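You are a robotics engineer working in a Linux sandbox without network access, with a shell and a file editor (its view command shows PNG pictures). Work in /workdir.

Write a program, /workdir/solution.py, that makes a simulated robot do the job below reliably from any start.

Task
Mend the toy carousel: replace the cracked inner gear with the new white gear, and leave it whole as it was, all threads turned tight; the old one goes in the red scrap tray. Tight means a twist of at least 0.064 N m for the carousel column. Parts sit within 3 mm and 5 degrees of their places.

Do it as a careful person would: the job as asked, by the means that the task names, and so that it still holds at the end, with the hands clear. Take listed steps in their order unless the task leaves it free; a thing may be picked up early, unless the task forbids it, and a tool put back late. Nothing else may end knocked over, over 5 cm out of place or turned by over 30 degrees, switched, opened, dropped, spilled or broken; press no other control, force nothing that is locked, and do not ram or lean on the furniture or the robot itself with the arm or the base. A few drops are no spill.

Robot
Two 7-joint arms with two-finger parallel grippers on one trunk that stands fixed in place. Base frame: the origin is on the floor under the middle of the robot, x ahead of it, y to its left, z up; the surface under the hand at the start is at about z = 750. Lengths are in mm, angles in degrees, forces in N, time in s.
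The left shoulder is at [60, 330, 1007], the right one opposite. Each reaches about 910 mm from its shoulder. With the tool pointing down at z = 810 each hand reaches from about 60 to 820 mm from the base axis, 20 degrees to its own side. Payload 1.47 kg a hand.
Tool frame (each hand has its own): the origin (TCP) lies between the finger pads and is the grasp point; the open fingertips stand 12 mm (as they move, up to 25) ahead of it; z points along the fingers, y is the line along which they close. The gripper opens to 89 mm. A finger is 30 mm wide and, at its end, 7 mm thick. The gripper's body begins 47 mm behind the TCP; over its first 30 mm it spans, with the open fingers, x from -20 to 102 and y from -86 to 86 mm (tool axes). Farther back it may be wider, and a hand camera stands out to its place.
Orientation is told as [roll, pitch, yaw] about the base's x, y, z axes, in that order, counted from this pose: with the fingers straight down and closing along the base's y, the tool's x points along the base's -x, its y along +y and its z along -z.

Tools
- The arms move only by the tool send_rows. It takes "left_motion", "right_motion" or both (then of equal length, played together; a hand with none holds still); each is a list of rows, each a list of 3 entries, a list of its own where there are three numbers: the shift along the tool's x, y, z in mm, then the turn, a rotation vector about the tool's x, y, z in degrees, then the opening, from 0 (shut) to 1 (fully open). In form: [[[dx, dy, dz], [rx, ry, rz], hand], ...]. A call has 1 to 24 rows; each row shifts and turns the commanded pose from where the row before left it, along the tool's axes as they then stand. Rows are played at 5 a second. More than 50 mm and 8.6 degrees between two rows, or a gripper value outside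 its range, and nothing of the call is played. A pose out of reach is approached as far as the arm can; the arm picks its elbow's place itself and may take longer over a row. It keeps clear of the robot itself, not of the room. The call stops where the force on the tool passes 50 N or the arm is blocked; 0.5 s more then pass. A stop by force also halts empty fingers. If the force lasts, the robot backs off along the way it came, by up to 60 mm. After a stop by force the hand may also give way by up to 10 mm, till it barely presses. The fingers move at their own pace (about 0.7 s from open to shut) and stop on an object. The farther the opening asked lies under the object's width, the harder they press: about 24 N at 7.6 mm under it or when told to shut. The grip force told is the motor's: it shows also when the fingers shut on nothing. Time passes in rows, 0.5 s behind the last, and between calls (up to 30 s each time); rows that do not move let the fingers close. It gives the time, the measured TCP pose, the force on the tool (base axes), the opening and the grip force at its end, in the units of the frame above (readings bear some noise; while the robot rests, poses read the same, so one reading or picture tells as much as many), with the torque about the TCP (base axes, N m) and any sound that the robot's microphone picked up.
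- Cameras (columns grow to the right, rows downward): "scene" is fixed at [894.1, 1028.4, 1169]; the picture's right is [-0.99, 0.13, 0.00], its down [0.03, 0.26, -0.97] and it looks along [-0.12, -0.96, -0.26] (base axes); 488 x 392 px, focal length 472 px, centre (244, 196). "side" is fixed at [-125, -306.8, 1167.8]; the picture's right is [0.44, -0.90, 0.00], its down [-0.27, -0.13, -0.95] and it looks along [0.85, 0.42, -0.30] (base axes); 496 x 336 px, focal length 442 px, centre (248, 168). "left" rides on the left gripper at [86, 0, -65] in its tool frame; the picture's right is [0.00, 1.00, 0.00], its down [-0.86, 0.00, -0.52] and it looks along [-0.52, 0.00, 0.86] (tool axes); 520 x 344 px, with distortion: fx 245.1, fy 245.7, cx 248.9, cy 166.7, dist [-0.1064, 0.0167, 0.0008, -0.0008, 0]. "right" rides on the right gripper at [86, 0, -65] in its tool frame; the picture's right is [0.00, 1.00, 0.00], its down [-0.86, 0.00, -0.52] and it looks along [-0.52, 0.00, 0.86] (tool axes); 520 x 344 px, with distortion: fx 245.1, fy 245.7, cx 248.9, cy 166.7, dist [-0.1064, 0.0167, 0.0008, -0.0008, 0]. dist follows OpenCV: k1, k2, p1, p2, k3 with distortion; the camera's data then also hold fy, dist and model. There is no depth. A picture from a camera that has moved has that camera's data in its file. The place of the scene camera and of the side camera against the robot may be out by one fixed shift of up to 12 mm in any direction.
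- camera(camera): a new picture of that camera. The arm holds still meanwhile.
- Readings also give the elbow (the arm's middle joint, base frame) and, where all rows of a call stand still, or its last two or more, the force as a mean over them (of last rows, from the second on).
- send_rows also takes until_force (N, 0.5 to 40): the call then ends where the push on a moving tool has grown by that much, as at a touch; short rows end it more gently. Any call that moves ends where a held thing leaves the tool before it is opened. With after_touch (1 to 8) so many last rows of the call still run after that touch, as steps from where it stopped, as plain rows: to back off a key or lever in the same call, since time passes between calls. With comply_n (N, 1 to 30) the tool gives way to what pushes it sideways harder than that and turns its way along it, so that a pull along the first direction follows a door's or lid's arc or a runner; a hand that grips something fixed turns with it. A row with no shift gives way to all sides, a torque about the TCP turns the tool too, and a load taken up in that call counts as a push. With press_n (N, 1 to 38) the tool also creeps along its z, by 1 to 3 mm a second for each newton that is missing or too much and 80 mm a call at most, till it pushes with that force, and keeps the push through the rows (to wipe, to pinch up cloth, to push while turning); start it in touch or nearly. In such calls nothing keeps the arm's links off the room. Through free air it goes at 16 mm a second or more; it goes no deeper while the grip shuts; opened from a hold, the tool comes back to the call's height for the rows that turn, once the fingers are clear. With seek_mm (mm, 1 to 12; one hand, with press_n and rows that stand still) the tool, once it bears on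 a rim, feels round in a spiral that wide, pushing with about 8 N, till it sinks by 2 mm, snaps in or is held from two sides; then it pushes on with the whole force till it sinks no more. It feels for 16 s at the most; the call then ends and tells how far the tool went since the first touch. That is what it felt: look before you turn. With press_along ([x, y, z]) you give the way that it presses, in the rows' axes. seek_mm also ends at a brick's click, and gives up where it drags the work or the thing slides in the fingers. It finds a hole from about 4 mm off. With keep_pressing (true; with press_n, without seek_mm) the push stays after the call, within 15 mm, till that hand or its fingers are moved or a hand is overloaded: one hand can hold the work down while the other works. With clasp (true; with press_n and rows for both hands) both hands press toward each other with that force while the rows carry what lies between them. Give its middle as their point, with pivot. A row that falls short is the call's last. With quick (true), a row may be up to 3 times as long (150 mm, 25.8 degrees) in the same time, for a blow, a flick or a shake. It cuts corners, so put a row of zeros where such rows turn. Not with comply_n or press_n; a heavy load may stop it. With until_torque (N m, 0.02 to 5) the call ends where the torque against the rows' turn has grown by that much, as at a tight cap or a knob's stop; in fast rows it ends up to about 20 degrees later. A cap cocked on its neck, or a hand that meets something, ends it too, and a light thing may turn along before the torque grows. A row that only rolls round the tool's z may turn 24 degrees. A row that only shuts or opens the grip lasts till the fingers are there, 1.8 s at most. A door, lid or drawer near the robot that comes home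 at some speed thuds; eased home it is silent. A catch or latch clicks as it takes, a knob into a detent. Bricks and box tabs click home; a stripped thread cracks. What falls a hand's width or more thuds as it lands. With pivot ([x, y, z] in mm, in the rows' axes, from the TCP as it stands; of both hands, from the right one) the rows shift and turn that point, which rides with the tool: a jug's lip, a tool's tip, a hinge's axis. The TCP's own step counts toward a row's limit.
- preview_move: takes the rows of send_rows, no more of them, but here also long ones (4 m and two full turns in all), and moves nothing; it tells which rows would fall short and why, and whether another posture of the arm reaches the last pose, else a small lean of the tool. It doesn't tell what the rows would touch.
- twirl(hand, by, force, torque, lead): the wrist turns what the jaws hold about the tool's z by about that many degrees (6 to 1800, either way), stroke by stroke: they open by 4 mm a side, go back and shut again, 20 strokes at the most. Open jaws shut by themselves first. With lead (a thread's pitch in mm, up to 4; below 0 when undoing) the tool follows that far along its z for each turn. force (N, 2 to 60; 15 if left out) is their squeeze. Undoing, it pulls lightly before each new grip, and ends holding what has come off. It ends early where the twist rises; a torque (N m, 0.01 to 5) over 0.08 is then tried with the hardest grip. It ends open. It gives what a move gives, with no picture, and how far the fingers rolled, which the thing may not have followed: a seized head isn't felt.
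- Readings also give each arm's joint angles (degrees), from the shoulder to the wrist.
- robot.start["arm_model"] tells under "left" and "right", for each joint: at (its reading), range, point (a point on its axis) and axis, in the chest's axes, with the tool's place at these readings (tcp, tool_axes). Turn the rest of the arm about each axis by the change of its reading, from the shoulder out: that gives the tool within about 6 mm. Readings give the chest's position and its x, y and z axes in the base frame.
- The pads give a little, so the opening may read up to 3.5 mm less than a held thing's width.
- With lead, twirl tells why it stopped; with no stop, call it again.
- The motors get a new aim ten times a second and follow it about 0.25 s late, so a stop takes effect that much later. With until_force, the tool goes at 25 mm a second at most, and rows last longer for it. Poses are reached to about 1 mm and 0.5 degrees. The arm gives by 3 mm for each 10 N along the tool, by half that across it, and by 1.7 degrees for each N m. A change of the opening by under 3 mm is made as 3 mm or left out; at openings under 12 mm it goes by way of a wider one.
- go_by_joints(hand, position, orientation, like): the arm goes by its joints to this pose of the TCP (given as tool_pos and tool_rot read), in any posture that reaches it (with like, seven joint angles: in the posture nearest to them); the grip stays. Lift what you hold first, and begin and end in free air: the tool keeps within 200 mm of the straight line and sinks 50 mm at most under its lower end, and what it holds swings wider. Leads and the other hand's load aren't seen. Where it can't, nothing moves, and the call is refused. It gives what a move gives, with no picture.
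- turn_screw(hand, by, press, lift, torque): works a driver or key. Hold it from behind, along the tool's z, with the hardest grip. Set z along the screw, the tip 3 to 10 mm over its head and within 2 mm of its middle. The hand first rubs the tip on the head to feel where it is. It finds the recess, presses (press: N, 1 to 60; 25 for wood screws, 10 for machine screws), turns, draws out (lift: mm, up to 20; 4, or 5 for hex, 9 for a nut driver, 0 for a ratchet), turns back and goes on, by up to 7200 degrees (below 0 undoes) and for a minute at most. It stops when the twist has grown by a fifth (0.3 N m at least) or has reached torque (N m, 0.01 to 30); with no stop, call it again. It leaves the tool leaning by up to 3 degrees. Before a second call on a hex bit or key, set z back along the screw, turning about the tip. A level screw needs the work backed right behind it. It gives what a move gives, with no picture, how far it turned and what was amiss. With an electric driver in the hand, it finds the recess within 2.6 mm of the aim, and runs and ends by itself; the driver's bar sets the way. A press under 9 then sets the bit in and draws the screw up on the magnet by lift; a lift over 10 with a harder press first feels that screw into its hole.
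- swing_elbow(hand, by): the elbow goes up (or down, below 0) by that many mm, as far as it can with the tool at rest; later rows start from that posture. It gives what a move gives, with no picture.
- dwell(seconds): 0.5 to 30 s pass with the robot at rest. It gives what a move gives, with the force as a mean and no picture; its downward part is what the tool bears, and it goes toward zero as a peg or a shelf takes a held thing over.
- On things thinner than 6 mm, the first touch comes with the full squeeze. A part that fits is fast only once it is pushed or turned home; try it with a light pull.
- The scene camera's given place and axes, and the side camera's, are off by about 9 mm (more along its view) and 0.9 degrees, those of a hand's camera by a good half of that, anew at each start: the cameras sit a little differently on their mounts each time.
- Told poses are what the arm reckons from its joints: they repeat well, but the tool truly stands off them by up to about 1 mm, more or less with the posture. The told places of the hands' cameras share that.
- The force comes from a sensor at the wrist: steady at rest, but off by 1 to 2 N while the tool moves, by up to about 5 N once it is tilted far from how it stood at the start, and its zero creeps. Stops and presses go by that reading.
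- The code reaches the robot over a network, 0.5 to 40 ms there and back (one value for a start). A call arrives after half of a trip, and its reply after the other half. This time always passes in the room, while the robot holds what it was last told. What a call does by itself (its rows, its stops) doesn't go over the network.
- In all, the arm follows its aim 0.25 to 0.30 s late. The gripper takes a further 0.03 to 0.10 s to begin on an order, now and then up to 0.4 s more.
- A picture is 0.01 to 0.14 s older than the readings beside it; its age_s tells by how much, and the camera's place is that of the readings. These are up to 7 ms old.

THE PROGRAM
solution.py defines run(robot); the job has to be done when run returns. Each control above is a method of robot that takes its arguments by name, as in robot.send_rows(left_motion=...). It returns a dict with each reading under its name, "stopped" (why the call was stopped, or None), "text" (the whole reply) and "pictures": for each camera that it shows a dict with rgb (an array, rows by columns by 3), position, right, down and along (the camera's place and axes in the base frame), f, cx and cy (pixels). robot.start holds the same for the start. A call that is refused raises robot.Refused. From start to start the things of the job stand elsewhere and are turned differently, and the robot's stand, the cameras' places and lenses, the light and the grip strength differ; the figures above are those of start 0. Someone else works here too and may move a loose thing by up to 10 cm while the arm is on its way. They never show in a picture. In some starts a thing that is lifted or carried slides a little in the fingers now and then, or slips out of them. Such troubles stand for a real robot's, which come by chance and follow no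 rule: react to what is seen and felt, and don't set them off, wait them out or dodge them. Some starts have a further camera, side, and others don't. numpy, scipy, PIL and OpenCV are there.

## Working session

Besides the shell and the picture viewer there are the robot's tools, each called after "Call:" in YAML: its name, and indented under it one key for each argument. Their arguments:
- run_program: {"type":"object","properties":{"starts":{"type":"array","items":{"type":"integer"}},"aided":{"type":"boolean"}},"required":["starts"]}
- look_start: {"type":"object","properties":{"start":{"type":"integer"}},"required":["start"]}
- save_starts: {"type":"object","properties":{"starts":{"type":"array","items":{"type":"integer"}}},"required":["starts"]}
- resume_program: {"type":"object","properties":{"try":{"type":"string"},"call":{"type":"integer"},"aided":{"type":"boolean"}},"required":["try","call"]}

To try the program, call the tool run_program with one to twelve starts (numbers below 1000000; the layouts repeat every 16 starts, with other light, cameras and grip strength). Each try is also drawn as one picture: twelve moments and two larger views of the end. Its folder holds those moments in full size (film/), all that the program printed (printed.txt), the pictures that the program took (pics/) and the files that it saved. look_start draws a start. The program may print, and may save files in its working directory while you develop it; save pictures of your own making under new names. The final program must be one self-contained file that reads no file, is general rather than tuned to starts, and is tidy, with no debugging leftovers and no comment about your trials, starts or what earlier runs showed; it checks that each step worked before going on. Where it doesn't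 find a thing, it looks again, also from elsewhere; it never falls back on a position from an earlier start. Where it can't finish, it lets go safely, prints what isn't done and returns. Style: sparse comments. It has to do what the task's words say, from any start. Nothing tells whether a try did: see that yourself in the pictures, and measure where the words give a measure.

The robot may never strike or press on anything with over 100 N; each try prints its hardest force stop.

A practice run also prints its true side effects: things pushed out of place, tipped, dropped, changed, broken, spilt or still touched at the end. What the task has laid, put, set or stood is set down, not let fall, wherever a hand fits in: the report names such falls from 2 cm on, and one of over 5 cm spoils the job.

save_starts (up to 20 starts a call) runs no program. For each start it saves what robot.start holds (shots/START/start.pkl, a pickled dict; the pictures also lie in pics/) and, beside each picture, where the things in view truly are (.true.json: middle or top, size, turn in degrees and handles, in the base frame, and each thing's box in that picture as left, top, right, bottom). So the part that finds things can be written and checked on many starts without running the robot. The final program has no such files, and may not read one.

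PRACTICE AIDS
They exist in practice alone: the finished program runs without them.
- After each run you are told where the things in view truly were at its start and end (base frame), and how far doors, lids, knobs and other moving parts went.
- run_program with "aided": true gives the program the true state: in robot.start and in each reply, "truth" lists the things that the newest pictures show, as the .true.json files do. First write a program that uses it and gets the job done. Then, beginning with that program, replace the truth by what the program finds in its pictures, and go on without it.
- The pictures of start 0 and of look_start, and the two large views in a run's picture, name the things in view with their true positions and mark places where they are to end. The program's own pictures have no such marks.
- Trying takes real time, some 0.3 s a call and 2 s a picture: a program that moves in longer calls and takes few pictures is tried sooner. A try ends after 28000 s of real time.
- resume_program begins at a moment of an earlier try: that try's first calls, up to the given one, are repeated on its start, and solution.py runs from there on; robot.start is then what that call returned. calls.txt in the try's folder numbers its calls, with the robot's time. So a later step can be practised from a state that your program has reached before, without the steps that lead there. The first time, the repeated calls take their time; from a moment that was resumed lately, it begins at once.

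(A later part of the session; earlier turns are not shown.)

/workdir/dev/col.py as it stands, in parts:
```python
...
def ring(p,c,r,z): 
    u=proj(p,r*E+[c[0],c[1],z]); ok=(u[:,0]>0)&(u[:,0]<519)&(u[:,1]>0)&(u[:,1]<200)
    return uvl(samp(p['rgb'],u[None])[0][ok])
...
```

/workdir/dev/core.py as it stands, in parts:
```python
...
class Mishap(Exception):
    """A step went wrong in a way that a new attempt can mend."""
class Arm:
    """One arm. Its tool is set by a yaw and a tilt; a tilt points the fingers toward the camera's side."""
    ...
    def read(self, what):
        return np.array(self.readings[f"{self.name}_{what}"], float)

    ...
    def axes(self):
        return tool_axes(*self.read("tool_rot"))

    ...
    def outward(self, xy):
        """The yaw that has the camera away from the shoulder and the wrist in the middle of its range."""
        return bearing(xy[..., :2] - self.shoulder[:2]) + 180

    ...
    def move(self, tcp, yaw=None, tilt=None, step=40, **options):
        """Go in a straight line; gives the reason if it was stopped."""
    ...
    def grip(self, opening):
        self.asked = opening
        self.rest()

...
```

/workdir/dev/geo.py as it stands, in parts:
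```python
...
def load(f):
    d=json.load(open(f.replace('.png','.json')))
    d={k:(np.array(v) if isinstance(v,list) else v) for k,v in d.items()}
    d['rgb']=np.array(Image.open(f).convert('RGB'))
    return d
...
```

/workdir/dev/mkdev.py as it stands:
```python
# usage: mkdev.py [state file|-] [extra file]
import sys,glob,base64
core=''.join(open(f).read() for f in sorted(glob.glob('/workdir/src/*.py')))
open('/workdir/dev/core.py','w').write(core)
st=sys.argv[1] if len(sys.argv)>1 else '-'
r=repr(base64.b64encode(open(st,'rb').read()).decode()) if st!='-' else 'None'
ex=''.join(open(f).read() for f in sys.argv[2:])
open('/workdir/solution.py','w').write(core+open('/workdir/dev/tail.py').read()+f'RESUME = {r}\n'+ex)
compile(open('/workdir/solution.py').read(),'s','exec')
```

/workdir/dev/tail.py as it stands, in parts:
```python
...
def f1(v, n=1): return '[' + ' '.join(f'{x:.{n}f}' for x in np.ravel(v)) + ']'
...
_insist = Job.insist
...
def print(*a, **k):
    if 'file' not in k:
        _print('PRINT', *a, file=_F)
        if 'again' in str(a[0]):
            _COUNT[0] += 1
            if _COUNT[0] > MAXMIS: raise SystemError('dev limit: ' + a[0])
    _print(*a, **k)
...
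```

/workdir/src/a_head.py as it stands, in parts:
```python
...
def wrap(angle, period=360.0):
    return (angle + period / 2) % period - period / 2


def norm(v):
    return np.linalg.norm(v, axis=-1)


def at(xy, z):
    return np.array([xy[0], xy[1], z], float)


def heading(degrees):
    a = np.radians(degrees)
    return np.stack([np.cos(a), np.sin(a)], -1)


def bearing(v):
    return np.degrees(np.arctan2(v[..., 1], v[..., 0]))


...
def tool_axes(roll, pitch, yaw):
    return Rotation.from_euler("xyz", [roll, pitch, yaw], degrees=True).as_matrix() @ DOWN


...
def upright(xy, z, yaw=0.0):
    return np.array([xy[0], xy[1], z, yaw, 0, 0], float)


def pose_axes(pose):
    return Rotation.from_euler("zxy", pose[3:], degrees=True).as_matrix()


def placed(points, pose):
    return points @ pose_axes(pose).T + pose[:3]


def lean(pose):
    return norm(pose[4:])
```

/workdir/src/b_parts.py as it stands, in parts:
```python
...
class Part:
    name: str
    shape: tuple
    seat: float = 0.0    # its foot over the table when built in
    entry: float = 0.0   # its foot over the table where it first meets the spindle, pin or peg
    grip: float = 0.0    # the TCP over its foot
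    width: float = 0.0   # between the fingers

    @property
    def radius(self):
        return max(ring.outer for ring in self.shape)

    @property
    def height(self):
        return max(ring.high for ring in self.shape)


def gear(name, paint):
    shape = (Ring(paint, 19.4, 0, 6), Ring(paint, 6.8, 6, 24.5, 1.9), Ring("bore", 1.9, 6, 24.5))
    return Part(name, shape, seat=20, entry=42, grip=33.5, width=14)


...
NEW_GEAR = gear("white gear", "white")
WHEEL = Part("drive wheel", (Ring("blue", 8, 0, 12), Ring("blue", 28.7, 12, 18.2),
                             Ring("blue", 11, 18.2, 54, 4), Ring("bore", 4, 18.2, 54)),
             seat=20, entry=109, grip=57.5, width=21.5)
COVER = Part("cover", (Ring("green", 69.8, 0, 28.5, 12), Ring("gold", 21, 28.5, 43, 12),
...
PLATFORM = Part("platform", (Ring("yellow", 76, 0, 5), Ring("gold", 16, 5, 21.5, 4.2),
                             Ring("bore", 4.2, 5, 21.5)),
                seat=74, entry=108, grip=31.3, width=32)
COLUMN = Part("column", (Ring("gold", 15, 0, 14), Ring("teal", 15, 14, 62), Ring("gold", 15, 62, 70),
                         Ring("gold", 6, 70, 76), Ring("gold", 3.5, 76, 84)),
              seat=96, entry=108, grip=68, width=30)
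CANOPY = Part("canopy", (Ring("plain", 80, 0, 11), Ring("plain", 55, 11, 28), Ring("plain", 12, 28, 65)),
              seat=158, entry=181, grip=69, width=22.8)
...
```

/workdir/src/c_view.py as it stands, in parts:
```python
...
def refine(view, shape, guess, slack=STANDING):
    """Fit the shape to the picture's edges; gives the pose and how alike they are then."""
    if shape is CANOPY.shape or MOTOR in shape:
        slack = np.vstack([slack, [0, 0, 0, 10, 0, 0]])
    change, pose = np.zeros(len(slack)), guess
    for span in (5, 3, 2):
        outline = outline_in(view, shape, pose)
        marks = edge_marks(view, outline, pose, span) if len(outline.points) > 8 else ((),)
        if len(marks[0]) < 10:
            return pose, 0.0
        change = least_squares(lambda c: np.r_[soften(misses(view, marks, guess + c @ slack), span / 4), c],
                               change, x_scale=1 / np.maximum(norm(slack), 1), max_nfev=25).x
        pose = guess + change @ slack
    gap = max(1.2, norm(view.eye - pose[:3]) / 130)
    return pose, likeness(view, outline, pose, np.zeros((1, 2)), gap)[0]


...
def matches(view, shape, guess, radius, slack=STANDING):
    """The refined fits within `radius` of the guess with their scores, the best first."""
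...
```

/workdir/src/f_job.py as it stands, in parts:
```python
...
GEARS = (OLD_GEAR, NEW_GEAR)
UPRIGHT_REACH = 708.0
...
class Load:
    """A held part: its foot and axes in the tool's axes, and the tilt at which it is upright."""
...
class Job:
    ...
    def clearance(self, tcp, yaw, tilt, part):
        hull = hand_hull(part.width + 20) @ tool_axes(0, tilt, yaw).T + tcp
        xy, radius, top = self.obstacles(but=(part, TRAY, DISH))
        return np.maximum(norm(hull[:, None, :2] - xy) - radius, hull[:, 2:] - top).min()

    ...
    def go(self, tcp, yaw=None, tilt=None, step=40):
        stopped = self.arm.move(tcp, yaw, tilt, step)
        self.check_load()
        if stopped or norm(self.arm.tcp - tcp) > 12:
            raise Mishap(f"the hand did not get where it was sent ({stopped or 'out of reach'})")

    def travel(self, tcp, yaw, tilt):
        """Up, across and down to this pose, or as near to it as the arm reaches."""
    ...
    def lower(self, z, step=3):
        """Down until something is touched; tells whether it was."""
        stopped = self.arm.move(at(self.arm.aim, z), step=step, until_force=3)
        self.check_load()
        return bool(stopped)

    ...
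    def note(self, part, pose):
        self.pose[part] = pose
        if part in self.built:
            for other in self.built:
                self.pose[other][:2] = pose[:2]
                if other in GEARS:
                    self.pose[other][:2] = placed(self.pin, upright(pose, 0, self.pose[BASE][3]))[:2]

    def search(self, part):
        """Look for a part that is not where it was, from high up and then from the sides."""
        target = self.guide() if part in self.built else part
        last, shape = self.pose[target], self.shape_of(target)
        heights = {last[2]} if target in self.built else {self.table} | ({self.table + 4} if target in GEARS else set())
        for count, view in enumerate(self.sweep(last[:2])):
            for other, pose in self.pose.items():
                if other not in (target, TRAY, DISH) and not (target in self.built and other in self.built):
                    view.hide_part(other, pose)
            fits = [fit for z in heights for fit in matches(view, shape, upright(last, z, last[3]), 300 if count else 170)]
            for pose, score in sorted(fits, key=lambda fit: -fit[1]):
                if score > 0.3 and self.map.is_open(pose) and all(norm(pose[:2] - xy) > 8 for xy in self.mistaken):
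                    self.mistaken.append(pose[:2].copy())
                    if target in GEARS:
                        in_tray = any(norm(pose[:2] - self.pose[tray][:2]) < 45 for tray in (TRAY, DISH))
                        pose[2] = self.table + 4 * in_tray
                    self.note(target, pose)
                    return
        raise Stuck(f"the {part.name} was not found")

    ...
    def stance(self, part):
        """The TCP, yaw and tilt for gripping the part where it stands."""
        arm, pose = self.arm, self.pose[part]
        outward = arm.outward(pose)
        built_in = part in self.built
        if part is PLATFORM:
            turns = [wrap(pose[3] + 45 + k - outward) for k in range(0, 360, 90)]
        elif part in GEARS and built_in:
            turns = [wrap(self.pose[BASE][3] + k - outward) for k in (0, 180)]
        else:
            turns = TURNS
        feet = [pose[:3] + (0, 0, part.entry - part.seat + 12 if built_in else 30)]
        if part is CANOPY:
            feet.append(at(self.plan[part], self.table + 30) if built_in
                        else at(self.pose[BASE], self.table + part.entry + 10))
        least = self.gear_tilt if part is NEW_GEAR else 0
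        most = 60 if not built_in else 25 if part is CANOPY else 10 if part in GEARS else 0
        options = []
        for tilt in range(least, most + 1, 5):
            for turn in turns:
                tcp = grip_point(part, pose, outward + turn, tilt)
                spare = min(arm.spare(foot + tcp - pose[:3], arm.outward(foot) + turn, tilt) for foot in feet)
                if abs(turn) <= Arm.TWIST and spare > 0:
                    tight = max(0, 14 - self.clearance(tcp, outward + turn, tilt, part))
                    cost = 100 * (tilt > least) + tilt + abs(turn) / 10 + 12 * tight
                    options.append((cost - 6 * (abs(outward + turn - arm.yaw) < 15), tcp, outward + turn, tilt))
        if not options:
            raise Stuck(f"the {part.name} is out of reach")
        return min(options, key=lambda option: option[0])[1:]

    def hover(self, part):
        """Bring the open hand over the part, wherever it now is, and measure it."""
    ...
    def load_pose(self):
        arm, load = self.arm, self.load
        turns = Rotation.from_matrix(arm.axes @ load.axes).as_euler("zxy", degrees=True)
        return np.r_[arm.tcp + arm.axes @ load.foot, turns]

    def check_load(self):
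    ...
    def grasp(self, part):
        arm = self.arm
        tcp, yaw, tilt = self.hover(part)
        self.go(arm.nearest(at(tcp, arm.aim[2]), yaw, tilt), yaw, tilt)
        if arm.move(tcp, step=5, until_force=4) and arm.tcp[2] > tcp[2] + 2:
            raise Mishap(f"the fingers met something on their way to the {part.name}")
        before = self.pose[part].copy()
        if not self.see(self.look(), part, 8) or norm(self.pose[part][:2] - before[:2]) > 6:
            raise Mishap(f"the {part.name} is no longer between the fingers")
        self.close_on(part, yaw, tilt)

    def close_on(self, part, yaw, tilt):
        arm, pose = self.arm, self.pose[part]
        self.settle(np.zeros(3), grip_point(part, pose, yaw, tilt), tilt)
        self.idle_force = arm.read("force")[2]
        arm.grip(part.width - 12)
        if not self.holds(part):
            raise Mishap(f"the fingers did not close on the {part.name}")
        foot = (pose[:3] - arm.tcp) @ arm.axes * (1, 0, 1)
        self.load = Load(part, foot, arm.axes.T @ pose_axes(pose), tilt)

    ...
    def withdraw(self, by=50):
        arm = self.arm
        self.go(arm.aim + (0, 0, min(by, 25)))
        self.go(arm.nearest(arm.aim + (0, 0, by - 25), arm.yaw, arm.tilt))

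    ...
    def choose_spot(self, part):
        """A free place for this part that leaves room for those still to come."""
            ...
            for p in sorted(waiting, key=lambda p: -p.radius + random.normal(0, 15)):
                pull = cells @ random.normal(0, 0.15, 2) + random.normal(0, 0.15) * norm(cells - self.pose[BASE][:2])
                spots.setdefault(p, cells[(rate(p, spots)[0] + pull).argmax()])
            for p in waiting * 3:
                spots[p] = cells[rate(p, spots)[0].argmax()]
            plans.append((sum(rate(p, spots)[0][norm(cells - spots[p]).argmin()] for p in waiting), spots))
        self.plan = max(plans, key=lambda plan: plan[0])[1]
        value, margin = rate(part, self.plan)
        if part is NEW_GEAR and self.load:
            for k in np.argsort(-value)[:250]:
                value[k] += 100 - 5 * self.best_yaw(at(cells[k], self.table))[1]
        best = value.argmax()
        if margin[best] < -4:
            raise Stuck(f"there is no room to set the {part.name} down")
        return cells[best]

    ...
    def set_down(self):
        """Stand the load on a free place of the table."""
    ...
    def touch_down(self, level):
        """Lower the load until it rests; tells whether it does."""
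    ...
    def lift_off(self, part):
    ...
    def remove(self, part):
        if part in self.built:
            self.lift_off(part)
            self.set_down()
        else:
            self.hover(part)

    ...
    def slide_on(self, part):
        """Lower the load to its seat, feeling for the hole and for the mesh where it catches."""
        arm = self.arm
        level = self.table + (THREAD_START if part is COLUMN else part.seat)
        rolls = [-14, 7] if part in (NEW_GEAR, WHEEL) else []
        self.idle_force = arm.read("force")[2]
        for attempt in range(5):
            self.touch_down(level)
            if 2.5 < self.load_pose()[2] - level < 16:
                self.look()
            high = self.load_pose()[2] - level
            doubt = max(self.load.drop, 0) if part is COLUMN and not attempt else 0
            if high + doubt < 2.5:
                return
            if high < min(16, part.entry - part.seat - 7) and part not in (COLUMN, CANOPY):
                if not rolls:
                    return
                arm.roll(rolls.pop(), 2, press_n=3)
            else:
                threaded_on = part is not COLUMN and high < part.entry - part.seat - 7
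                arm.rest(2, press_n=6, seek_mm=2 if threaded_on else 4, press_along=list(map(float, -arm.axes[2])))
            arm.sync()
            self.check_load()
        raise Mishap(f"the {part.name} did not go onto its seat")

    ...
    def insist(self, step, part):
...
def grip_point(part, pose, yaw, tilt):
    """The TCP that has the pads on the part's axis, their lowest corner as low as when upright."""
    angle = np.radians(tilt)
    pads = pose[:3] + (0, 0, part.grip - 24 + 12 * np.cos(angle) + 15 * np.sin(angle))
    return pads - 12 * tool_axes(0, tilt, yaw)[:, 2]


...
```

```bash
cd /workdir; python dev/sumr.py runs/022_* | sed 's/|rem:cano@[0-9]* |rem:colu@[0-9]* rg9//' | grep .; awk '/=== fit cover/,0' runs/022_start70/log.txt | grep -v "spot" | cut -c1-170 | sed -n '1,40p' | sed 's/T\[[^]]*\]//'
```

```text
022_start39  |rem:plat@142 |rem:cove@164 |rem:driv@186 |scr:crac@211 |fit:whit@246 |fit:driv@272 |fit:cove@299 |fit:plat@328 seek854 |fit:colu@359 snug(.02 .03 .03 .01 n4) rg3 snug(.03 .02 .02 .02 n4) rg2 snug(.01 .03 .01 .01 n4) rg1 snug(.01 .03 .03 .02 n4) snug(.10 .10 .10 .11 .12 .13 n14) B[4,1,-4] |fit:cano@469 
022_start49  |rem:plat@155 |rem:cove@181 |rem:driv@206 |scr:crac@231 |fit:whit@266 |fit:driv@294 seek826 |fit:cove@320 |fit:plat@343 seek854 |fit:colu@372 rg6 snug(.12 .11 .13 .11 .12 .12 n19) B[3,0,-5] |fit:cano@472 
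022_start50  |rem:plat@147 |rem:cove@173 |rem:driv@198 |scr:crac@220 |fit:whit@255 d-1.7/0.82 |fit:driv@304 seek824 |fit:cove@334 |fit:plat@357 seek854 |fit:colu@387 d1.8/0.74 rg6 snug(.08 .10 .08 .10 .12 .12 n15) |fit:cano@484 
022_start53  |rem:plat@146 |rem:cove@172 |rem:driv@196 |scr:crac@218 |fit:whit@252 seek804 |fit:driv@279 |fit:cove@310 |fit:plat@339 seek879 seek856 |fit:colu@366 snug(.03 .02 .02 .00 n4) rg6 snug(.10 .11 .12 .10 .13 .12 n11) B[3,0,-2] |fit:cano@463 
022_start55  |rem:plat@157 |rem:cove@183 |rem:driv@208 |scr:crac@233 |fit:whit@267 |fit:driv@295 seek825 |fit:cove@324 |fit:plat@350 seek854 |fit:colu@379 rg6 snug(.10 .08 .12 .11 .12 .13 n15) |fit:cano@465 
022_start58  d2.7/0.75 |rem:plat@174 |rem:cove@199 |rem:driv@224 |scr:crac@249 |fit:whit@283 d-5.8/0.68 |fit:driv@336 d6.0/0.76 |fit:cove@367 |fit:plat@393 seek855 B[-1,-3,1] |fit:colu@423 rg5 snug(.01 .02 .03 .02 n4) rg1 snug(.09 .11 .11 .11 .12 .12 n9) |fit:cano@515 
022_start60 |rem:cano@32 d-4.1/0.84 |rem:colu@56 rg9 |rem:plat@147 |rem:cove@177 d5.9/0.69 |rem:driv@201 |scr:crac@226 |fit:whit@260 seek803 |fit:driv@287 seek826 |fit:cove@317 d4.2/0.81 |fit:plat@346 seek856 |fit:colu@378 d2.6/0.68 rg6 snug(.12 .09 .12 .10 .11 .27 n18) |fit:cano@459 
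022_start61  d3.4/0.80 |rem:plat@153 |rem:cove@178 |rem:driv@203 |scr:crac@228 |fit:whit@262 seek803 |fit:driv@289 seek826 |fit:cove@320 seek831 |fit:plat@352 seek854 |fit:colu@380 rg6 snug(.11 .11 .09 .11 .11 .36 n22) |fit:cano@474 
022_start62  |rem:plat@146 |rem:cove@168 |rem:driv@193 |scr:crac@218 |fit:whit@250 seek802 |fit:driv@300 d2.4/0.69 |fit:cove@327 |fit:plat@356 |fit:colu@382 rg6 snug(.10 .11 .12 .10 .12 .12 n12) |fit:cano@475 
022_start63  d1.6/0.72 |rem:plat@147 |rem:cove@173 |rem:driv@201 |scr:crac@226 |fit:whit@258 "the white gear is no longer between the fingers" "the fingers met something on their way to the white gear" "the fingers met something on their way to the white gear" |fit:driv@317 d-1.7/0.79 seek826 |fit:cove@348 |fit:plat@375 seek855 |fit:colu@405 rg6 snug(.13 .11 .12 .11 .12 .13 n21) |fit:cano@506 
022_start68  |rem:plat@174 |rem:cove@199 d6.7/0.66 |rem:driv@223 |scr:crac@247 |fit:whit@281 seek803 |fit:driv@335 seek827 |fit:cove@364 |fit:plat@390 seek854 |fit:colu@421 d15.7/0.71 seek931 rg6 snug(.12 .11 .12 .11 .12 .12 n18) |fit:cano@526 
022_start70  |rem:plat@180 |rem:cove@205 |rem:driv@228 |scr:crac@252 |fit:whit@286 |fit:driv@334 seek825 |fit:cove@366 "the cover could not be brought within reach" "the cover could not be brought within reach" "the cover could not be brought within reach" "the cover could not be brought within reach" "the cover could not be brought within reach" 
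=== fit cover at call 366
> fetch cover
> grasp cover
> hover cover
#367 t483 r1  p[628.7 -62.1 890.2] r[0.3 -0.6 -174.2] F[0.0 0.0 0.2]  w62.4 f0.0  
#368 t485 r8  p[733.2 -366.1 890.8] r[-0.1 9.9 177.1] F[-0.5 -0.4 0.0]  w62.4 f0.0  
#369 t486 r2  p[734.0 -366.0 855.8] r[0.0 9.9 177.1] F[-0.6 0.0 0.3]  w62.4 f0.0  
#370 t487 r1  p[733.9 -365.9 856.1] r[0.0 9.9 177.1] F[-0.3 -0.1 0.4]  w62.4 f0.1  
#371 pic right
   see cover True [735.3 -366.4 748.9 -30.7] moved 0.2 ERR [-0.7 -0.4] true [736.0, -366.0, 771.0] yaw -121.0 tilt 0
#372 t489 r1  p[733.9 -366.0 856.1] r[0.0 9.9 177.1] F[-0.2 -0.2 0.3]  w62.4 f0.1  
#373 t492 r11 until_force=4 p[733.4 -365.8 805.2] r[0.0 10.4 176.6] F[-0.3 -0.3 0.2]  w62.4 f0.1  
#374 t492 r1  p[733.3 -365.8 805.5] r[0.0 10.4 176.6] F[-0.3 -0.3 0.1]  w62.4 f0.1  
#375 pic right
   see cover True [735.3 -366.4 749.2 -30.7] moved 0.1 ERR [-0.7 -0.4] true [736.0, -366.0, 771.0] yaw -121.0 tilt 0
#376 t493 r1  p[733.3 -366.8 805.4] r[0.0 9.9 177.1] F[-0.3 0.1 0.2]  w62.4 f0.2  
#377 t494 r1  p[733.4 -365.6 805.4] r[0.0 9.9 176.6] F[-0.4 -0.2 -0.1]  w62.4 f0.0  
#378 t495 r1  p[733.3 -366.8 805.2] r[0.0 9.9 177.1] F[-0.3 -0.2 0.2]  w62.4 f0.0  
#379 t496 r1  p[733.3 -366.7 805.3] r[0.0 9.9 177.1] F[-0.5 0.0 0.3]  w42.0 f21.9  
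#380 t497 r3  p[732.9 -366.6 829.4] r[-0.1 9.8 177.1] F[-0.3 -0.1 -1.6]  w42.0 f21.8  
> set_down
#381 t498 r1  p[733.1 -366.7 838.6] r[0.0 9.9 177.1] F[0.1 -0.3 -1.5]  w42.0 f22.4  
#382 t499 r1  p[733.1 -366.8 838.4] r[0.0 9.9 177.1] F[-0.4 -0.3 -0.9]  w42.0 f21.5  
#383 t500 r1  p[732.7 -366.8 833.7] r[0.0 10.3 176.6] F[-0.4 -0.1 -1.1]  w42.0 f21.8  
#384 t501 r1  p[732.6 -366.7 833.6] r[0.0 10.3 176.6] F[-0.4 -0.1 -1.1]  w42.0 f21.8  
#385 pic right
   INHAND cover true-model(tool) [0.4 0.2 -0.9] tilt 0 model lean 0.4
   drop -0.3 match 0.78
#386 t504 r12 until_force=3 p[733.2 -366.5 805.3] r[0.0 10.3 176.6] F[0.3 -0.2 -0.3]  w42.0 f21.9 STOP TOUCH as was asked; the commanded pose now lie
#387 t505 r1  p[733.1 -366.5 805.3] r[0.0 10.3 176.6] F[-0.1 -0.2 0.2]  w60.4 f0.1  
#388 t506 r1  p[732.3 -366.5 828.3] r[-0.1 9.7 177.1] F[-0.5 0.2 -0.2]  w60.4 f0.1  
#389 t508 r1  p[732.6 -366.5 853.9] r[-0.1 9.8 176.6] F[-0.1 -0.1 0.1]  w60.4 f0.0  
#390 t509 r1  p[732.7 -366.5 855.3] r[-0.1 9.8 176.6] F[-0.1 -0.1 0.0]  w60.4 f0.0  
#391 pic right
   see cover True [735.3 -366.8 749.1 -31.2] moved 0.4 ERR [-0.7 0.2] true [736.0, -367.0, 771.0] yaw -121.0 tilt 0
> grasp cover
> hover cover
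#392 t511 r1  p[732.5 -366.6 856.1] r[-0.1 9.8 176.6] F[-0.1 -0.1 0.0]  w60.4 f0.0  
#393 t512 r1  p[733.6 -366.7 855.8] r[-0.1 9.8 177.1] F[-0.3 -0.1 0.0]  w60.4 f0.0  
#394 t513 r1  p[733.8 -366.8 856.1] r[-0.1 9.8 177.1] F[-0.3 0.0 0.0]  w60.4 f0.2  
```

```bash
cd /workdir; awk '/=== fit white/,/> line_up/' runs/022_start63/log.txt | cut -c1-190 | sed 's/T\[[^]]*\]//' | head -90
```

```text
=== fit white gear at call 258
> fetch white gear
> grasp white gear
> hover white gear
#259 t304 l1  p[476.4 124.4 891.6] r[-0.1 0.0 153.7] F[-0.5 -0.1 -0.2]  w32.3 f0.0  
#260 t307 l12  p[462.7 653.4 890.7] r[0.4 -0.3 -141.4] F[-0.1 0.0 -0.1]  w32.3 f0.1  
#261 t308 l3  p[462.6 652.9 837.2] r[0.3 -0.2 -141.5] F[0.0 -0.1 0.5]  w32.3 f0.0  
#262 t308 l1  p[462.2 652.7 837.2] r[0.3 -0.2 -141.5] F[-0.2 0.0 0.1]  w32.3 f0.0  
#263 pic left
     spot white r24 [462.4 651.2 754.1 0.0 0.0 0.0] score 0.87 0.1s
   see white gear True [462.4 651.2 754.1 0.0] moved 1.4 ERR [-0.6 0.2] true [463.0, 651.0, 766.0] yaw -92.0 tilt 0
#264 t310 l1  p[462.1 651.3 837.4] r[-0.3 0.2 -141.5] F[-0.2 0.0 0.4]  w32.3 f0.1  
#265 t313 l10 until_force=4 p[462.4 650.9 787.2] r[-0.3 0.2 -141.5] F[-0.2 -0.1 0.4]  w32.3 f0.1  
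#266 t314 l1  p[462.3 650.9 787.2] r[-0.3 0.2 -141.5] F[-0.2 0.0 0.3]  w32.3 f0.0  
#267 pic left
     spot white r8 [467.5 645.0 754.0 0.0 0.0 0.0] score 0.06 0.1s
   see white gear False [462.4 651.2 754.1 0.0] moved 0.0 ERR [19.4 22.2] true [443.0, 629.0, 766.0] yaw -91.0 tilt 0
PRINT the white gear is no longer between the fingers; trying again
> back_off
#268 t315 l1  p[462.3 650.9 787.2] r[-0.3 0.2 -141.5] F[-0.2 0.0 0.4]  w50.5 f0.1  
#269 t315 l1  p[462.6 651.7 812.2] r[0.3 -0.1 -141.5] F[0.0 0.0 0.2]  w50.5 f0.0  
#270 t316 l1  p[462.3 651.5 837.8] r[0.2 0.3 -141.5] F[-0.2 0.0 0.2]  w50.5 f0.1  
> fetch white gear
> grasp white gear
> hover white gear
#271 t318 l1  p[462.1 651.1 837.5] r[0.2 0.0 -141.2] F[-0.3 0.1 0.2]  w34.3 f0.1  
#272 t319 l1  p[462.2 651.2 837.5] r[0.2 0.0 -141.2] F[-0.3 0.0 0.2]  w34.3 f0.1  
#273 pic left
     spot white r24 [442.5 629.8 754.3 0.0 0.0 0.0] score 0.64 0.1s
   see white gear True [442.5 629.8 754.3 0.0] moved 29.3 ERR [-0.5 0.8] true [443.0, 629.0, 766.0] yaw -91.0 tilt 0
#274 t321 l1  p[442.6 629.3 837.1] r[0.2 0.1 -141.7] F[-0.4 0.0 0.2]  w34.3 f0.0  
#275 t322 l1  p[442.8 629.6 837.1] r[0.2 0.0 -141.7] F[-0.2 0.1 0.3]  w34.3 f0.1  
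#276 pic left
     spot white r24 [442.2 629.4 754.2 0.0 0.0 0.0] score 0.79 0.1s
   see white gear True [442.2 629.4 754.2 0.0] moved 0.5 ERR [-0.8 0.4] true [443.0, 629.0, 766.0] yaw -91.0 tilt 0
#277 t323 l1  p[442.8 629.6 837.1] r[0.2 0.0 -141.7] F[-0.2 0.2 0.2]  w34.3 f0.1  
#278 t326 l10 until_force=4 p[441.8 629.8 791.9] r[-0.3 -0.2 -141.8] F[-0.4 -0.1 1.7]  w34.3 f0.0 STOP TOUCH as was asked; the commanded pose now lies on the  
PRINT the fingers met something on their way to the white gear; trying again
> back_off
#279 t327 l1  p[441.7 629.7 791.7] r[-0.3 -0.2 -141.8] F[-0.3 -0.1 0.1]  w52.5 f0.1  
#280 t328 l1  p[442.1 628.9 816.3] r[0.2 -0.1 -141.8] F[-0.3 0.0 -0.1]  w52.5 f0.1  
#281 t328 l1  p[442.3 629.4 842.1] r[0.2 0.0 -141.8] F[-0.1 0.1 0.3]  w52.5 f0.1  
> fetch white gear
> grasp white gear
> hover white gear
#282 t330 l1  p[442.5 629.5 837.9] r[0.2 -0.1 -141.7] F[-0.3 0.1 0.3]  w34.3 f0.0  
#283 t331 l1  p[442.5 629.5 837.9] r[0.2 -0.1 -141.7] F[-0.2 0.1 0.2]  w34.3 f0.1  
#284 pic left
     spot white r24 [441.7 629.7 754.2 0.0 0.0 0.0] score 0.83 0.0s
   see white gear True [441.7 629.7 754.2 0.0] moved 0.5 ERR [-1.3 -0.3] true [443.0, 630.0, 766.0] yaw -91.0 tilt 0
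#285 t332 l1  p[441.1 629.6 837.8] r[0.2 -0.1 -141.7] F[-0.3 0.1 0.2]  w34.3 f0.0  
#286 t335 l11 until_force=4 p[441.4 629.7 792.4] r[0.1 -0.1 -141.7] F[-0.2 -0.3 1.7]  w34.3 f0.1 STOP TOUCH as was asked; the commanded pose now lies on the  
PRINT the fingers met something on their way to the white gear; trying again
> back_off
#287 t336 l1  p[441.3 629.6 792.3] r[0.1 -0.2 -141.7] F[-0.3 -0.1 0.1]  w52.5 f0.0  
#288 t337 l1  p[441.1 630.0 816.5] r[0.1 -0.1 -141.8] F[-0.2 0.0 0.0]  w52.5 f0.0  
#289 t338 l1  p[441.6 629.3 841.8] r[-0.2 0.1 -142.1] F[-0.6 -0.8 0.1]  w52.5 f0.0  
> fetch white gear
> grasp white gear
> hover white gear
#290 t340 l1  p[441.6 629.7 837.7] r[-0.1 0.0 -141.9] F[-0.3 0.0 -0.1]  w34.3 f0.1  
#291 t341 l1  p[441.6 629.7 837.7] r[-0.1 0.0 -141.9] F[-0.3 -0.1 0.0]  w34.3 f0.1  
#292 pic left
     spot white r24 [442.1 631.2 754.4 0.0 0.0 0.0] score 0.76 0.1s
   see white gear True [442.1 631.2 754.4 0.0] moved 1.5 ERR [0.1 0.2] true [442.0, 631.0, 766.0] yaw -91.0 tilt 0
#293 t342 l1  p[442.5 630.9 837.7] r[-0.1 0.0 -141.9] F[-0.4 -0.2 0.0]  w34.3 f0.1  
#294 t345 l10 until_force=4 p[442.2 631.4 787.2] r[-0.1 0.0 -141.9] F[-0.3 0.2 0.2]  w34.3 f0.0  
#295 t345 l1  p[442.3 631.3 787.4] r[-0.1 0.0 -141.9] F[-0.3 0.2 0.2]  w34.3 f0.0  
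#296 pic left
     spot white r8 [441.5 630.8 754.3 0.0 0.0 0.0] score 0.63 0.1s
   see white gear True [441.5 630.8 754.3 0.0] moved 0.7 ERR [-0.5 -0.2] true [442.0, 631.0, 766.0] yaw -91.0 tilt 0
#297 t346 l1  p[441.8 630.5 787.3] r[-0.1 0.0 -141.9] F[-0.3 0.2 0.2]  w34.3 f0.1  
#298 t347 l1  p[441.0 631.2 787.5] r[0.4 0.1 -141.5] F[-0.2 -0.2 0.0]  w34.3 f0.1  
#299 t348 l1  p[441.8 630.7 787.7] r[-0.1 0.0 -141.9] F[-0.2 -0.1 0.1]  w34.3 f0.1  
#300 t348 l1  p[441.8 630.7 787.8] r[-0.1 0.0 -141.9] F[-0.2 -0.1 0.3]  w14.5 f27.7  
#301 t350 l3  p[441.8 631.0 812.8] r[-0.1 0.0 -141.9] F[-0.3 0.0 -0.1]  w14.5 f28.0  
> line_up white gear
```

```bash
cd /workdir; python - <<'E'
import re,glob,collections,numpy as np
D=collections.defaultdict(list)
for f in sorted(glob.glob('runs/02[12]_*/log.txt')):
    L=open(f).read().split('\n')
    for a,b in zip(L,L[1:]):
        m=re.match(r'   INHAND (.*) true-model\(tool\) \[(\S+) (\S+) (\S+)\].*lean (\S+)',a); n=re.match(r'   drop (\S+) match (\S+)',b)
        if m and n: D[m[1]].append((float(m[4]),float(n[1]),float(n[2]),f.split('/')[1][-7:],float(m[2]),float(m[3])))
for k,v in D.items():
    a=np.array([x[:3] for x in v]); ok=a[:,2]>.5; e=a[:,1]-a[:,0]
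    print(k,len(v),'ok',ok.sum(),'err mean %.1f sd %.1f'%(e[ok].mean(),e[ok].std()),'true z mean %.1f'%np.median(a[:,0]),'score med %.2f'%np.median(a[:,2]), 'xy err',np.round(np.mean([x[4:] for x in v],0),1),np.round(np.std([x[4:] for x in v],0),1))
    print('   bad:',[x[:4] for x,ee in zip(v,e) if (x[2]>.5 and abs(ee-np.median(e[ok]))>2) or (x[2]<=.5 and abs(x[0])>2.5)])
E
```

```text
canopy 42 ok 42 err mean 0.8 sd 0.8 true z mean -0.8 score med 0.89 xy err [-0.   0.1] [0.6 0.5]
   bad: [(1.0, -0.3, 0.89, 'start44')]
column 43 ok 42 err mean 0.7 sd 1.0 true z mean -0.2 score med 0.74 xy err [ 0.2 -0. ] [0.5 0.4]
   bad: [(2.0, 0.4, 0.77, 'start44'), (1.0, -0.3, 0.72, 'start44'), (12.4, 15.7, 0.71, 'start68')]
platform 41 ok 41 err mean -0.3 sd 0.7 true z mean 0.4 score med 0.72 xy err [0.2 0.1] [0.6 0.5]
   bad: [(2.7, 0.1, 0.62, 'start44')]
cover 56 ok 56 err mean 0.0 sd 0.8 true z mean -0.1 score med 0.72 xy err [0.  0.1] [0.6 0.4]
   bad: [(2.1, -0.2, 0.67, 'start44')]
drive wheel 42 ok 41 err mean -0.3 sd 1.0 true z mean -0.7 score med 0.74 xy err [-0.2  0. ] [0.8 0.4]
   bad: [(5.6, 2.9, 0.67, 'start44'), (0.1, 2.4, 0.69, 'start62')]
cracked gear 21 ok 3 err mean -0.9 sd 1.0 true z mean -0.4 score med 0.39 xy err [-0.6 -0.1] [1.1 0.3]
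   bad: [(-2.8, 0.2, 0.39, 'start39')]
white gear 40 ok 13 err mean -0.5 sd 1.5 true z mean -0.2 score med 0.29 xy err [0.2 0.1] [0.9 0.4]
   bad: [(2.5, -0.7, 0.78, 'start26'), (3.6, 2.5, 0.27, 'start35'), (3.3, -0.8, 0.21, 'start35'), (3.1, 12.9, 0.06, 'start35'), (4.1, 2.3, 0.28, 'start35'), (-2.7, -5.8, 0.68, 'start58')]
```

```bash
cd /workdir; python - <<'E'
import re,glob
for f in sorted(glob.glob('runs/022_*/log.txt')):
    L=open(f).read().split('\n'); idx=[i for i,l in enumerate(L) if l.startswith('> snug')]
    if not idx: continue
    i=idx[-1]; out=[]
    for l in L[i-3:i+40]:
        m=re.match(r'#\d+ t.*r\[\S+ \S+ (\S+)\].*T\[\S+ \S+ (\S+)\].* f(\S+)',l)
        if m:
            out.append(f'{float(m[1]):.0f}:{round(100*float(m[2]))}'+('*' if 'STOP' in l else ''))
            if float(m[3])<5 and len(out)>4: break
    print(f[8:16],*out)
E
```

```text
_start39 -87:1 -87:0 166:-4* 166:6 164:7 163:7 162:8 162:8 160:10 160:10 159:10 157:10 156:10 156:10 155:11 153:12 152:13 152:2
_start49 -65:0 -65:1 -169:-4* -170:6 -170:5 -172:7 -172:6 -173:8 -174:7 -175:8 -176:8 -177:9 -178:9 -179:10 180:11 179:11 178:12 177:11 176:13 175:11 174:12 172:12 172:1
_start50 -91:0 -91:0 166:-6* 165:5 164:5 163:6 162:7 162:7 160:6 160:8 158:7 158:9 156:8 155:10 154:8 154:10 152:12 152:12 151:0
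_start53 -89:1 -89:2 163:-6* 162:8 162:10 161:9 160:9 158:10 158:10 156:11 156:12 155:10 154:13 152:12 152:1
_start55 -87:1 -87:1 171:-6* 170:7 169:7 168:6 167:8 166:6 165:9 164:6 164:10 162:10 162:10 160:8 160:12 158:11 158:12 156:13 156:0
_start58 -43:3 -43:2 -144:-3* -144:8 -146:9 -146:8 -147:9 -148:11 -149:11 -150:11 -151:12 -152:12 -153:3
_start60 -22:0 -126:-5* -127:6 -128:7 -129:6 -130:8 -130:7 -131:9 -132:8 -133:9 -135:10 -136:10 -136:10 -138:10 -139:12 -139:9 -140:12 -141:10 -142:11 -143:27 -144:-1
_start61 -61:-2 -161:-5* -162:5 -163:5 -164:6 -165:6 -166:6 -167:5 -168:6 -169:8 -170:8 -171:10 -172:8 -173:10 -174:10 -175:12 -176:11 -177:13 -178:11 -179:11 180:9 179:11 178:11 178:36 176:-1
_start62 -86:-1 -86:1 169:-6* 168:8 168:8 166:8 166:7 165:9 163:10 162:10 162:11 160:12 160:10 159:12 158:12 158:0
_start63 -63:2 -63:1 -161:-4* -162:6 -163:6 -164:7 -165:7 -166:8 -167:7 -168:9 -169:8 -170:9 -171:9 -172:11 -173:12 -174:11 -175:12 -176:11 -177:13 -178:11 -179:12 -180:11 179:12 178:13 178:1
_start68 -52:0 -157:-5* -158:9 -158:7 -159:8 -160:6 -161:10 -162:9 -163:10 -164:9 -165:11 -166:9 -168:11 -168:11 -169:12 -171:11 -171:12 -172:11 -173:12 -174:12 -174:0
```

```bash
cd /workdir; cp -r src dev/src_022; python - <<'E'
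def edit(p,pairs):
    s=open(p).read()
    for a,b in pairs:
        assert s.count(a)==1,(s.count(a),a); s=s.replace(a,b)
    open(p,'w').write(s)
edit('src/a_head.py',[('''def pose_axes(pose):
    return Rotation.from_euler("zxy", pose[3:], degrees=True).as_matrix()
''','''def pose_axes(pose):
    spin, tip = Rotation.from_rotvec([(0, 0, pose[3]), (*pose[4:], 0)], degrees=True).as_matrix()
    return tip @ spin


def pose_of(foot, axes):
    tip = np.degrees(np.arccos(np.clip(axes[2, 2], -1, 1))) * heading(bearing(axes[:, 2]) + 90)
    return np.r_[foot, bearing(pose_axes(np.r_[foot, 0, tip]).T @ axes[:, 0]), tip]
'''),('''    return norm(pose[4:])
''','''    return norm(pose[4:])


def tipped(pose):
    return lean(pose) > 15
''')])
edit('src/b_parts.py',[('''    width: float = 0.0   # between the fingers
''','''    width: float = 0.0   # between the fingers
    topple: float = 0.0  # its lean when it has fallen over
'''),('''        return max(ring.high for ring in self.shape)
''','''        return max(ring.high for ring in self.shape)

    def fallen(self, xy, level):
        """The poses in which it may lie here."""
        foot = at(xy, level + self.shape[0].outer * np.sin(np.radians(self.topple)))
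        return [np.r_[foot, 0, self.topple * heading(way)] for way in range(0, 360, 15) if self.topple]
'''),("grip=57.5, width=21.5)","grip=57.5, width=21.5, topple=30)"),("grip=68, width=30)","grip=68, width=30, topple=90)")])
edit('src/c_view.py',[('''        slack = np.vstack([slack, [0, 0, 0, 10, 0, 0]])
''','''        slack = np.vstack([slack, [0, 0, 0, 10, 0, 0]])
    if tipped(guess):
        slack = np.vstack([slack, np.array([0, 0, 0, 0, -guess[5], guess[4]]) / 5])
'''),('''        pose = guess + change @ slack
''','''        pose = guess + change @ slack
    if tipped(guess):
        pose[4:] *= lean(guess) / lean(pose)
''')])
edit('src/f_job.py',[
('''        heights = {last[2]} if target in self.built else {self.table} | ({self.table + 4} if target in GEARS else set())
''','''        levels = [last[2]] if target in self.built else [self.table] + [self.table + 4] * (target in GEARS)
        guesses = [upright(last, z, last[3]) for z in levels]
        if target not in self.built:
            guesses += target.fallen(last, self.table)
'''),
("fits = [fit for z in heights for fit in matches(view, shape, upright(last, z, last[3]), 300 if count else 170)]",
 "fits = [fit for guess in guesses for fit in matches(view, shape, guess, 300 if count else 170)]"),
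('''        if part is PLATFORM:
            turns = [wrap(pose[3] + 45''','''        if tipped(pose):
            turns = [wrap(bearing(pose[4:]) + k - outward) for k in (90, 270)]
        elif part is PLATFORM:
            turns = [wrap(pose[3] + 45'''),
('''        for tilt in range(least, most + 1, 5):
            for turn in turns:
                tcp = grip_point(part, pose, outward + turn, tilt)
                spare = min(arm.spare(foot + tcp - pose[:3], arm.outward(foot) + turn, tilt) for foot in feet)
                if abs(turn) <= Arm.TWIST and spare > 0:
                    tight = max(0, 14 - self.clearance(tcp, outward + turn, tilt, part))
                    cost = 100 * (tilt > least) + tilt + abs(turn) / 10 + 12 * tight
                    options.append((cost - 6 * (abs(outward + turn - arm.yaw) < 15), tcp, outward + turn, tilt))
''','''        for tilt in range(-25, 50, 5) if tipped(pose) else range(least, most + 1, 5):
            for turn in turns:
                yaw = outward + turn
                tcp = grip_point(part, pose, yaw, tilt)
                spare = min(arm.spare(foot + tcp - pose[:3], arm.outward(foot) + turn, tilt) for foot in feet)
                if abs(turn) <= Arm.TWIST + 40 * tipped(pose) and spare > 0 and -46 < righted(pose, yaw, tilt) < 66:
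                    tight = max(0, 14 - self.clearance(tcp, yaw, tilt, part))
                    cost = 170 * (tilt != least) + abs(tilt) + abs(turn) / 10 + 12 * tight
                    options.append((cost - 6 * (abs(yaw - arm.yaw) < 15), tcp, yaw, tilt))
'''),
('''        turns = Rotation.from_matrix(arm.axes @ load.axes).as_euler("zxy", degrees=True)
        return np.r_[arm.tcp + arm.axes @ load.foot, turns]
''','''        return pose_of(arm.tcp + arm.axes @ load.foot, arm.axes @ load.axes)
'''),
('''        if arm.move(tcp, step=5, until_force=4) and arm.tcp[2] > tcp[2] + 2:
            raise Mishap(f"the fingers met something on their way to the {part.name}")
''','''        if arm.move(tcp, step=5, until_force=4):
            if arm.tcp[2] > tcp[2] + 7:
                raise Mishap(f"the fingers met something on their way to the {part.name}")
            self.go(arm.tcp + (0, 0, 1.5))
'''),
("self.load = Load(part, foot, arm.axes.T @ pose_axes(pose), tilt)","self.load = Load(part, foot, arm.axes.T @ pose_axes(pose), righted(pose, yaw, tilt))"),
('''        if part is NEW_GEAR and self.load:
            for k in''','''        if self.load and self.load.tilt and part is not CANOPY:
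            for k in'''),
('''        if part in self.built:
            self.lift_off(part)
            self.set_down()
        else:
            self.hover(part)
''','''        if part not in self.built:
            self.hover(part)
        if part in self.built or tipped(self.pose[part]):
            self.lift_off(part)
            self.set_down()
'''),
('''                return
            self.set_down()
        raise Mishap(f"the {part.name} could not be brought''','''                return
            if self.main.radius(self.pose[part]) < UPRIGHT_REACH:
                self.blocked.append((self.pose[part][:2], 0))
            self.set_down()
        raise Mishap(f"the {part.name} could not be brought'''),
('''            self.touch_down(level)
            if 2.5 <''','''            if not self.touch_down(level):
                break
            if 2.5 <'''),
('''    """The TCP that has the pads on the part's axis, their lowest corner as low as when upright."""
    angle = np.radians(tilt)
    pads = pose[:3] + (0, 0, part.grip - 24 + 12 * np.cos(angle) + 15 * np.sin(angle))
    return pads - 12 * tool_axes(0, tilt, yaw)[:, 2]
''','''    """The TCP that has the pads on the part's axis, their lowest corner as low as with no tilt."""
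    pads = placed(np.array([0, 0, part.grip - 12]), pose) + (0, 0, heading(abs(tilt)) @ (12, 15) - 12)
    return pads - 12 * tool_axes(0, tilt, yaw)[:, 2]


def righted(pose, yaw, tilt):
    """The tilt at which a part that is gripped like this stands upright."""
    return tilt + pose[4:] @ heading(yaw - 90)
'''),
])
E
grep -n "self.pose\[.*\] = " src/f_job.py
cat > dev/x_tip.py <<'E'
def lay(job, part, turn, sign):
    """put the part down tipped"""
    arm = job.arm
    t0 = 0 if part is WHEEL else (45 if sign > 0 else -25)
    job.hover(part); pose = job.pose[part]; yaw = arm.outward(pose)
    tcp = grip_point(part, pose, yaw, t0)
    job.travel(tcp + (0, 0, 50), yaw, t0); job.go(tcp, step=10); job.close_on(part, yaw, t0)
    job.go(arm.aim + (0, 0, 30))
    t1 = t0 - sign * part.topple
    xy = job.choose_spot(part) if PLACE is None else np.array(PLACE)
    job.travel(at(xy, job.table + 110), arm.outward(xy) + turn, t1)
    job.go(at(arm.aim, job.table + 65)); job.lower(job.table + 5)
    p = job.load_pose(); job.load = None; arm.grip(part.width + 18); job.withdraw()
    L('LAID', f1(p)); job.pose[part] = upright(p, job.table)
def EXPERIMENT(robot):
    job = Job(robot)
    for part, turn, sign in CASES:
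        L('=== case', part.name, turn, sign)
        lay(job, part, turn, sign)
        job.lost = part
        job.insist = lambda *a: _insist(job, *a)
        job.insist(job.remove, part)
        L('DONE', f1(job.pose[part]))
E
cat > dev/x_c.py <<'E'
PLACE = None
CASES = [(WHEEL, 0, 1), (WHEEL, 60, -1), (COLUMN, 0, 1), (COLUMN, 80, 1)]
E
ls runs/022_start49/state*; python dev/mkdev.py runs/022_start49/state_294.bin dev/x_tip.py dev/x_c.py
```

```text
159:                self.pose[CANOPY] = upright(pose, TABLE + CANOPY.seat, pose[3])
174:                    self.pose[CANOPY] = upright(pose, self.pose[CANOPY][2], pose[3])
179:                    self.pose[CANOPY] = pose
203:            self.pose[part] = upright(pose, self.table + part.seat, pose[3])
210:        self.pose[NEW_GEAR] = upright(self.pose[DISH], self.table + 4)
219:            self.pose[CANOPY] = upright(pose, self.table + CANOPY.seat, pose[3])
229:                self.pose[tray] = upright(found[0][0], self.table, found[0][1])
252:                self.pose[part] = pose
280:        self.pose[part] = pose
283:                self.pose[other][:2] = pose[:2]
285:                    self.pose[other][:2] = placed(self.pin, upright(pose, 0, self.pose[BASE][3]))[:2]
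319:                self.pose[part] = seat + (0, 0, high * (high > MISFIT), 0, 0, 0)
322:        self.pose[part][2] = self.table
391:            self.pose[part] = upright(pose, self.pose[part][2], pose[3])
433:        self.pose[part] = upright(pose, pose[2], pose[3])
516:                self.pose[part][2] = self.table
574:        self.pose[part][2] = foot[2]
595:            self.pose[TRAY] = upright(found[0][0], self.table, found[0][1])
765:        self.pose[part][2] = self.table + part.seat
runs/022_start49/state_155.bin
runs/022_start49/state_181.bin
runs/022_start49/state_206.bin
runs/022_start49/state_231.bin
runs/022_start49/state_266.bin
runs/022_start49/state_294.bin
runs/022_start49/state_32.bin
runs/022_start49/state_320.bin
runs/022_start49/state_343.bin
runs/022_start49/state_372.bin
runs/022_start49/state_472.bin
runs/022_start49/state_56.bin
```

Call:
resume_program:
  try: "022_start49"
  call: 294
  aided: true

```text
start 49: the program ran to its end; ended at 605 s after 149 calls; force stops 0; side effects: carousel column is still touched; picture: runs/023_start49/film.png
truly, at the start (base frame, mm): carousel base middle [479.0, 370.0, 804.0], turned -72.0 degrees; white gear middle [476.0, 582.0, 766.0], turned -85.0 degrees; carousel cover middle [479.0, 370.0, 799.0], turned -72.0 degrees; horse platform middle [479.0, 370.0, 855.0], turned -72.0 degrees; striped canopy middle [479.0, 370.0, 941.0], turned -72.0 degrees; carousel column middle [479.0, 370.0, 888.0], turned -72.0 degrees; scrap tray top [532.0, 147.0, 754.0], turned -79.0 degrees; blue spares dish middle [476.0, 582.0, 759.0], turned -85.0 degrees; red scrap tray middle [532.0, 147.0, 759.0], turned -79.0 degrees; artificial plant middle [683.0, 484.0, 781.0], turned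 -129.0 degrees; plush flower middle [692.0, 351.0, 768.0]
truly, at the end (base frame, mm): carousel base middle [479.0, 370.0, 804.0], turned -73.0 degrees; white gear middle [490.0, 335.0, 782.0], turned -143.0 degrees; blue drive wheel middle [344.0, 580.0, 777.0], turned -25.0 degrees; carousel cover middle [431.0, 800.0, 771.0], turned 28.0 degrees; horse platform middle [382.0, 50.0, 781.0], turned -87.0 degrees; striped canopy middle [704.0, 195.0, 782.0], turned -90.0 degrees; carousel column middle [366.0, 474.0, 838.0], turned 32.0 degrees; cracked inner gear middle [533.0, 147.0, 766.0], turned -22.0 degrees; scrap tray top [532.0, 147.0, 754.0], turned -79.0 degrees; blue spares dish middle [476.0, 583.0, 759.0], turned -85.0 degrees; artificial plant middle [683.0, 484.0, 781.0], turned -129.0 degrees; plush flower middle [692.0, 351.0, 768.0]; red scrap tray middle [532.0, 147.0, 759.0], turned -79.0 degrees
truly, parts that move: drive stick turns from 0 (shut) to 25 (open) degrees: -0 at the start, -0 to -0 on the way, -0 at the end; rear wheels turns from 0 (shut) to 360 (open) degrees: 0 at the start, 0 to 0 on the way, 0 at the end; front wheels turns from 0 (shut) to 360 (open) degrees: 0 at the start, 0 to 0 on the way, 0 at the end
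the hand did not get where it was sent (out of reach); trying again
the hand did not get where it was sent (out of reach); trying again
the hand did not get where it was sent (out of reach); trying again
the hand did not get where it was sent (out of reach); trying again
^^^^^^^^^^^^^^^^^^^^^^^^^^^
SystemError: dev limit: the hand did not get where it was sent (out of reach); trying again
```

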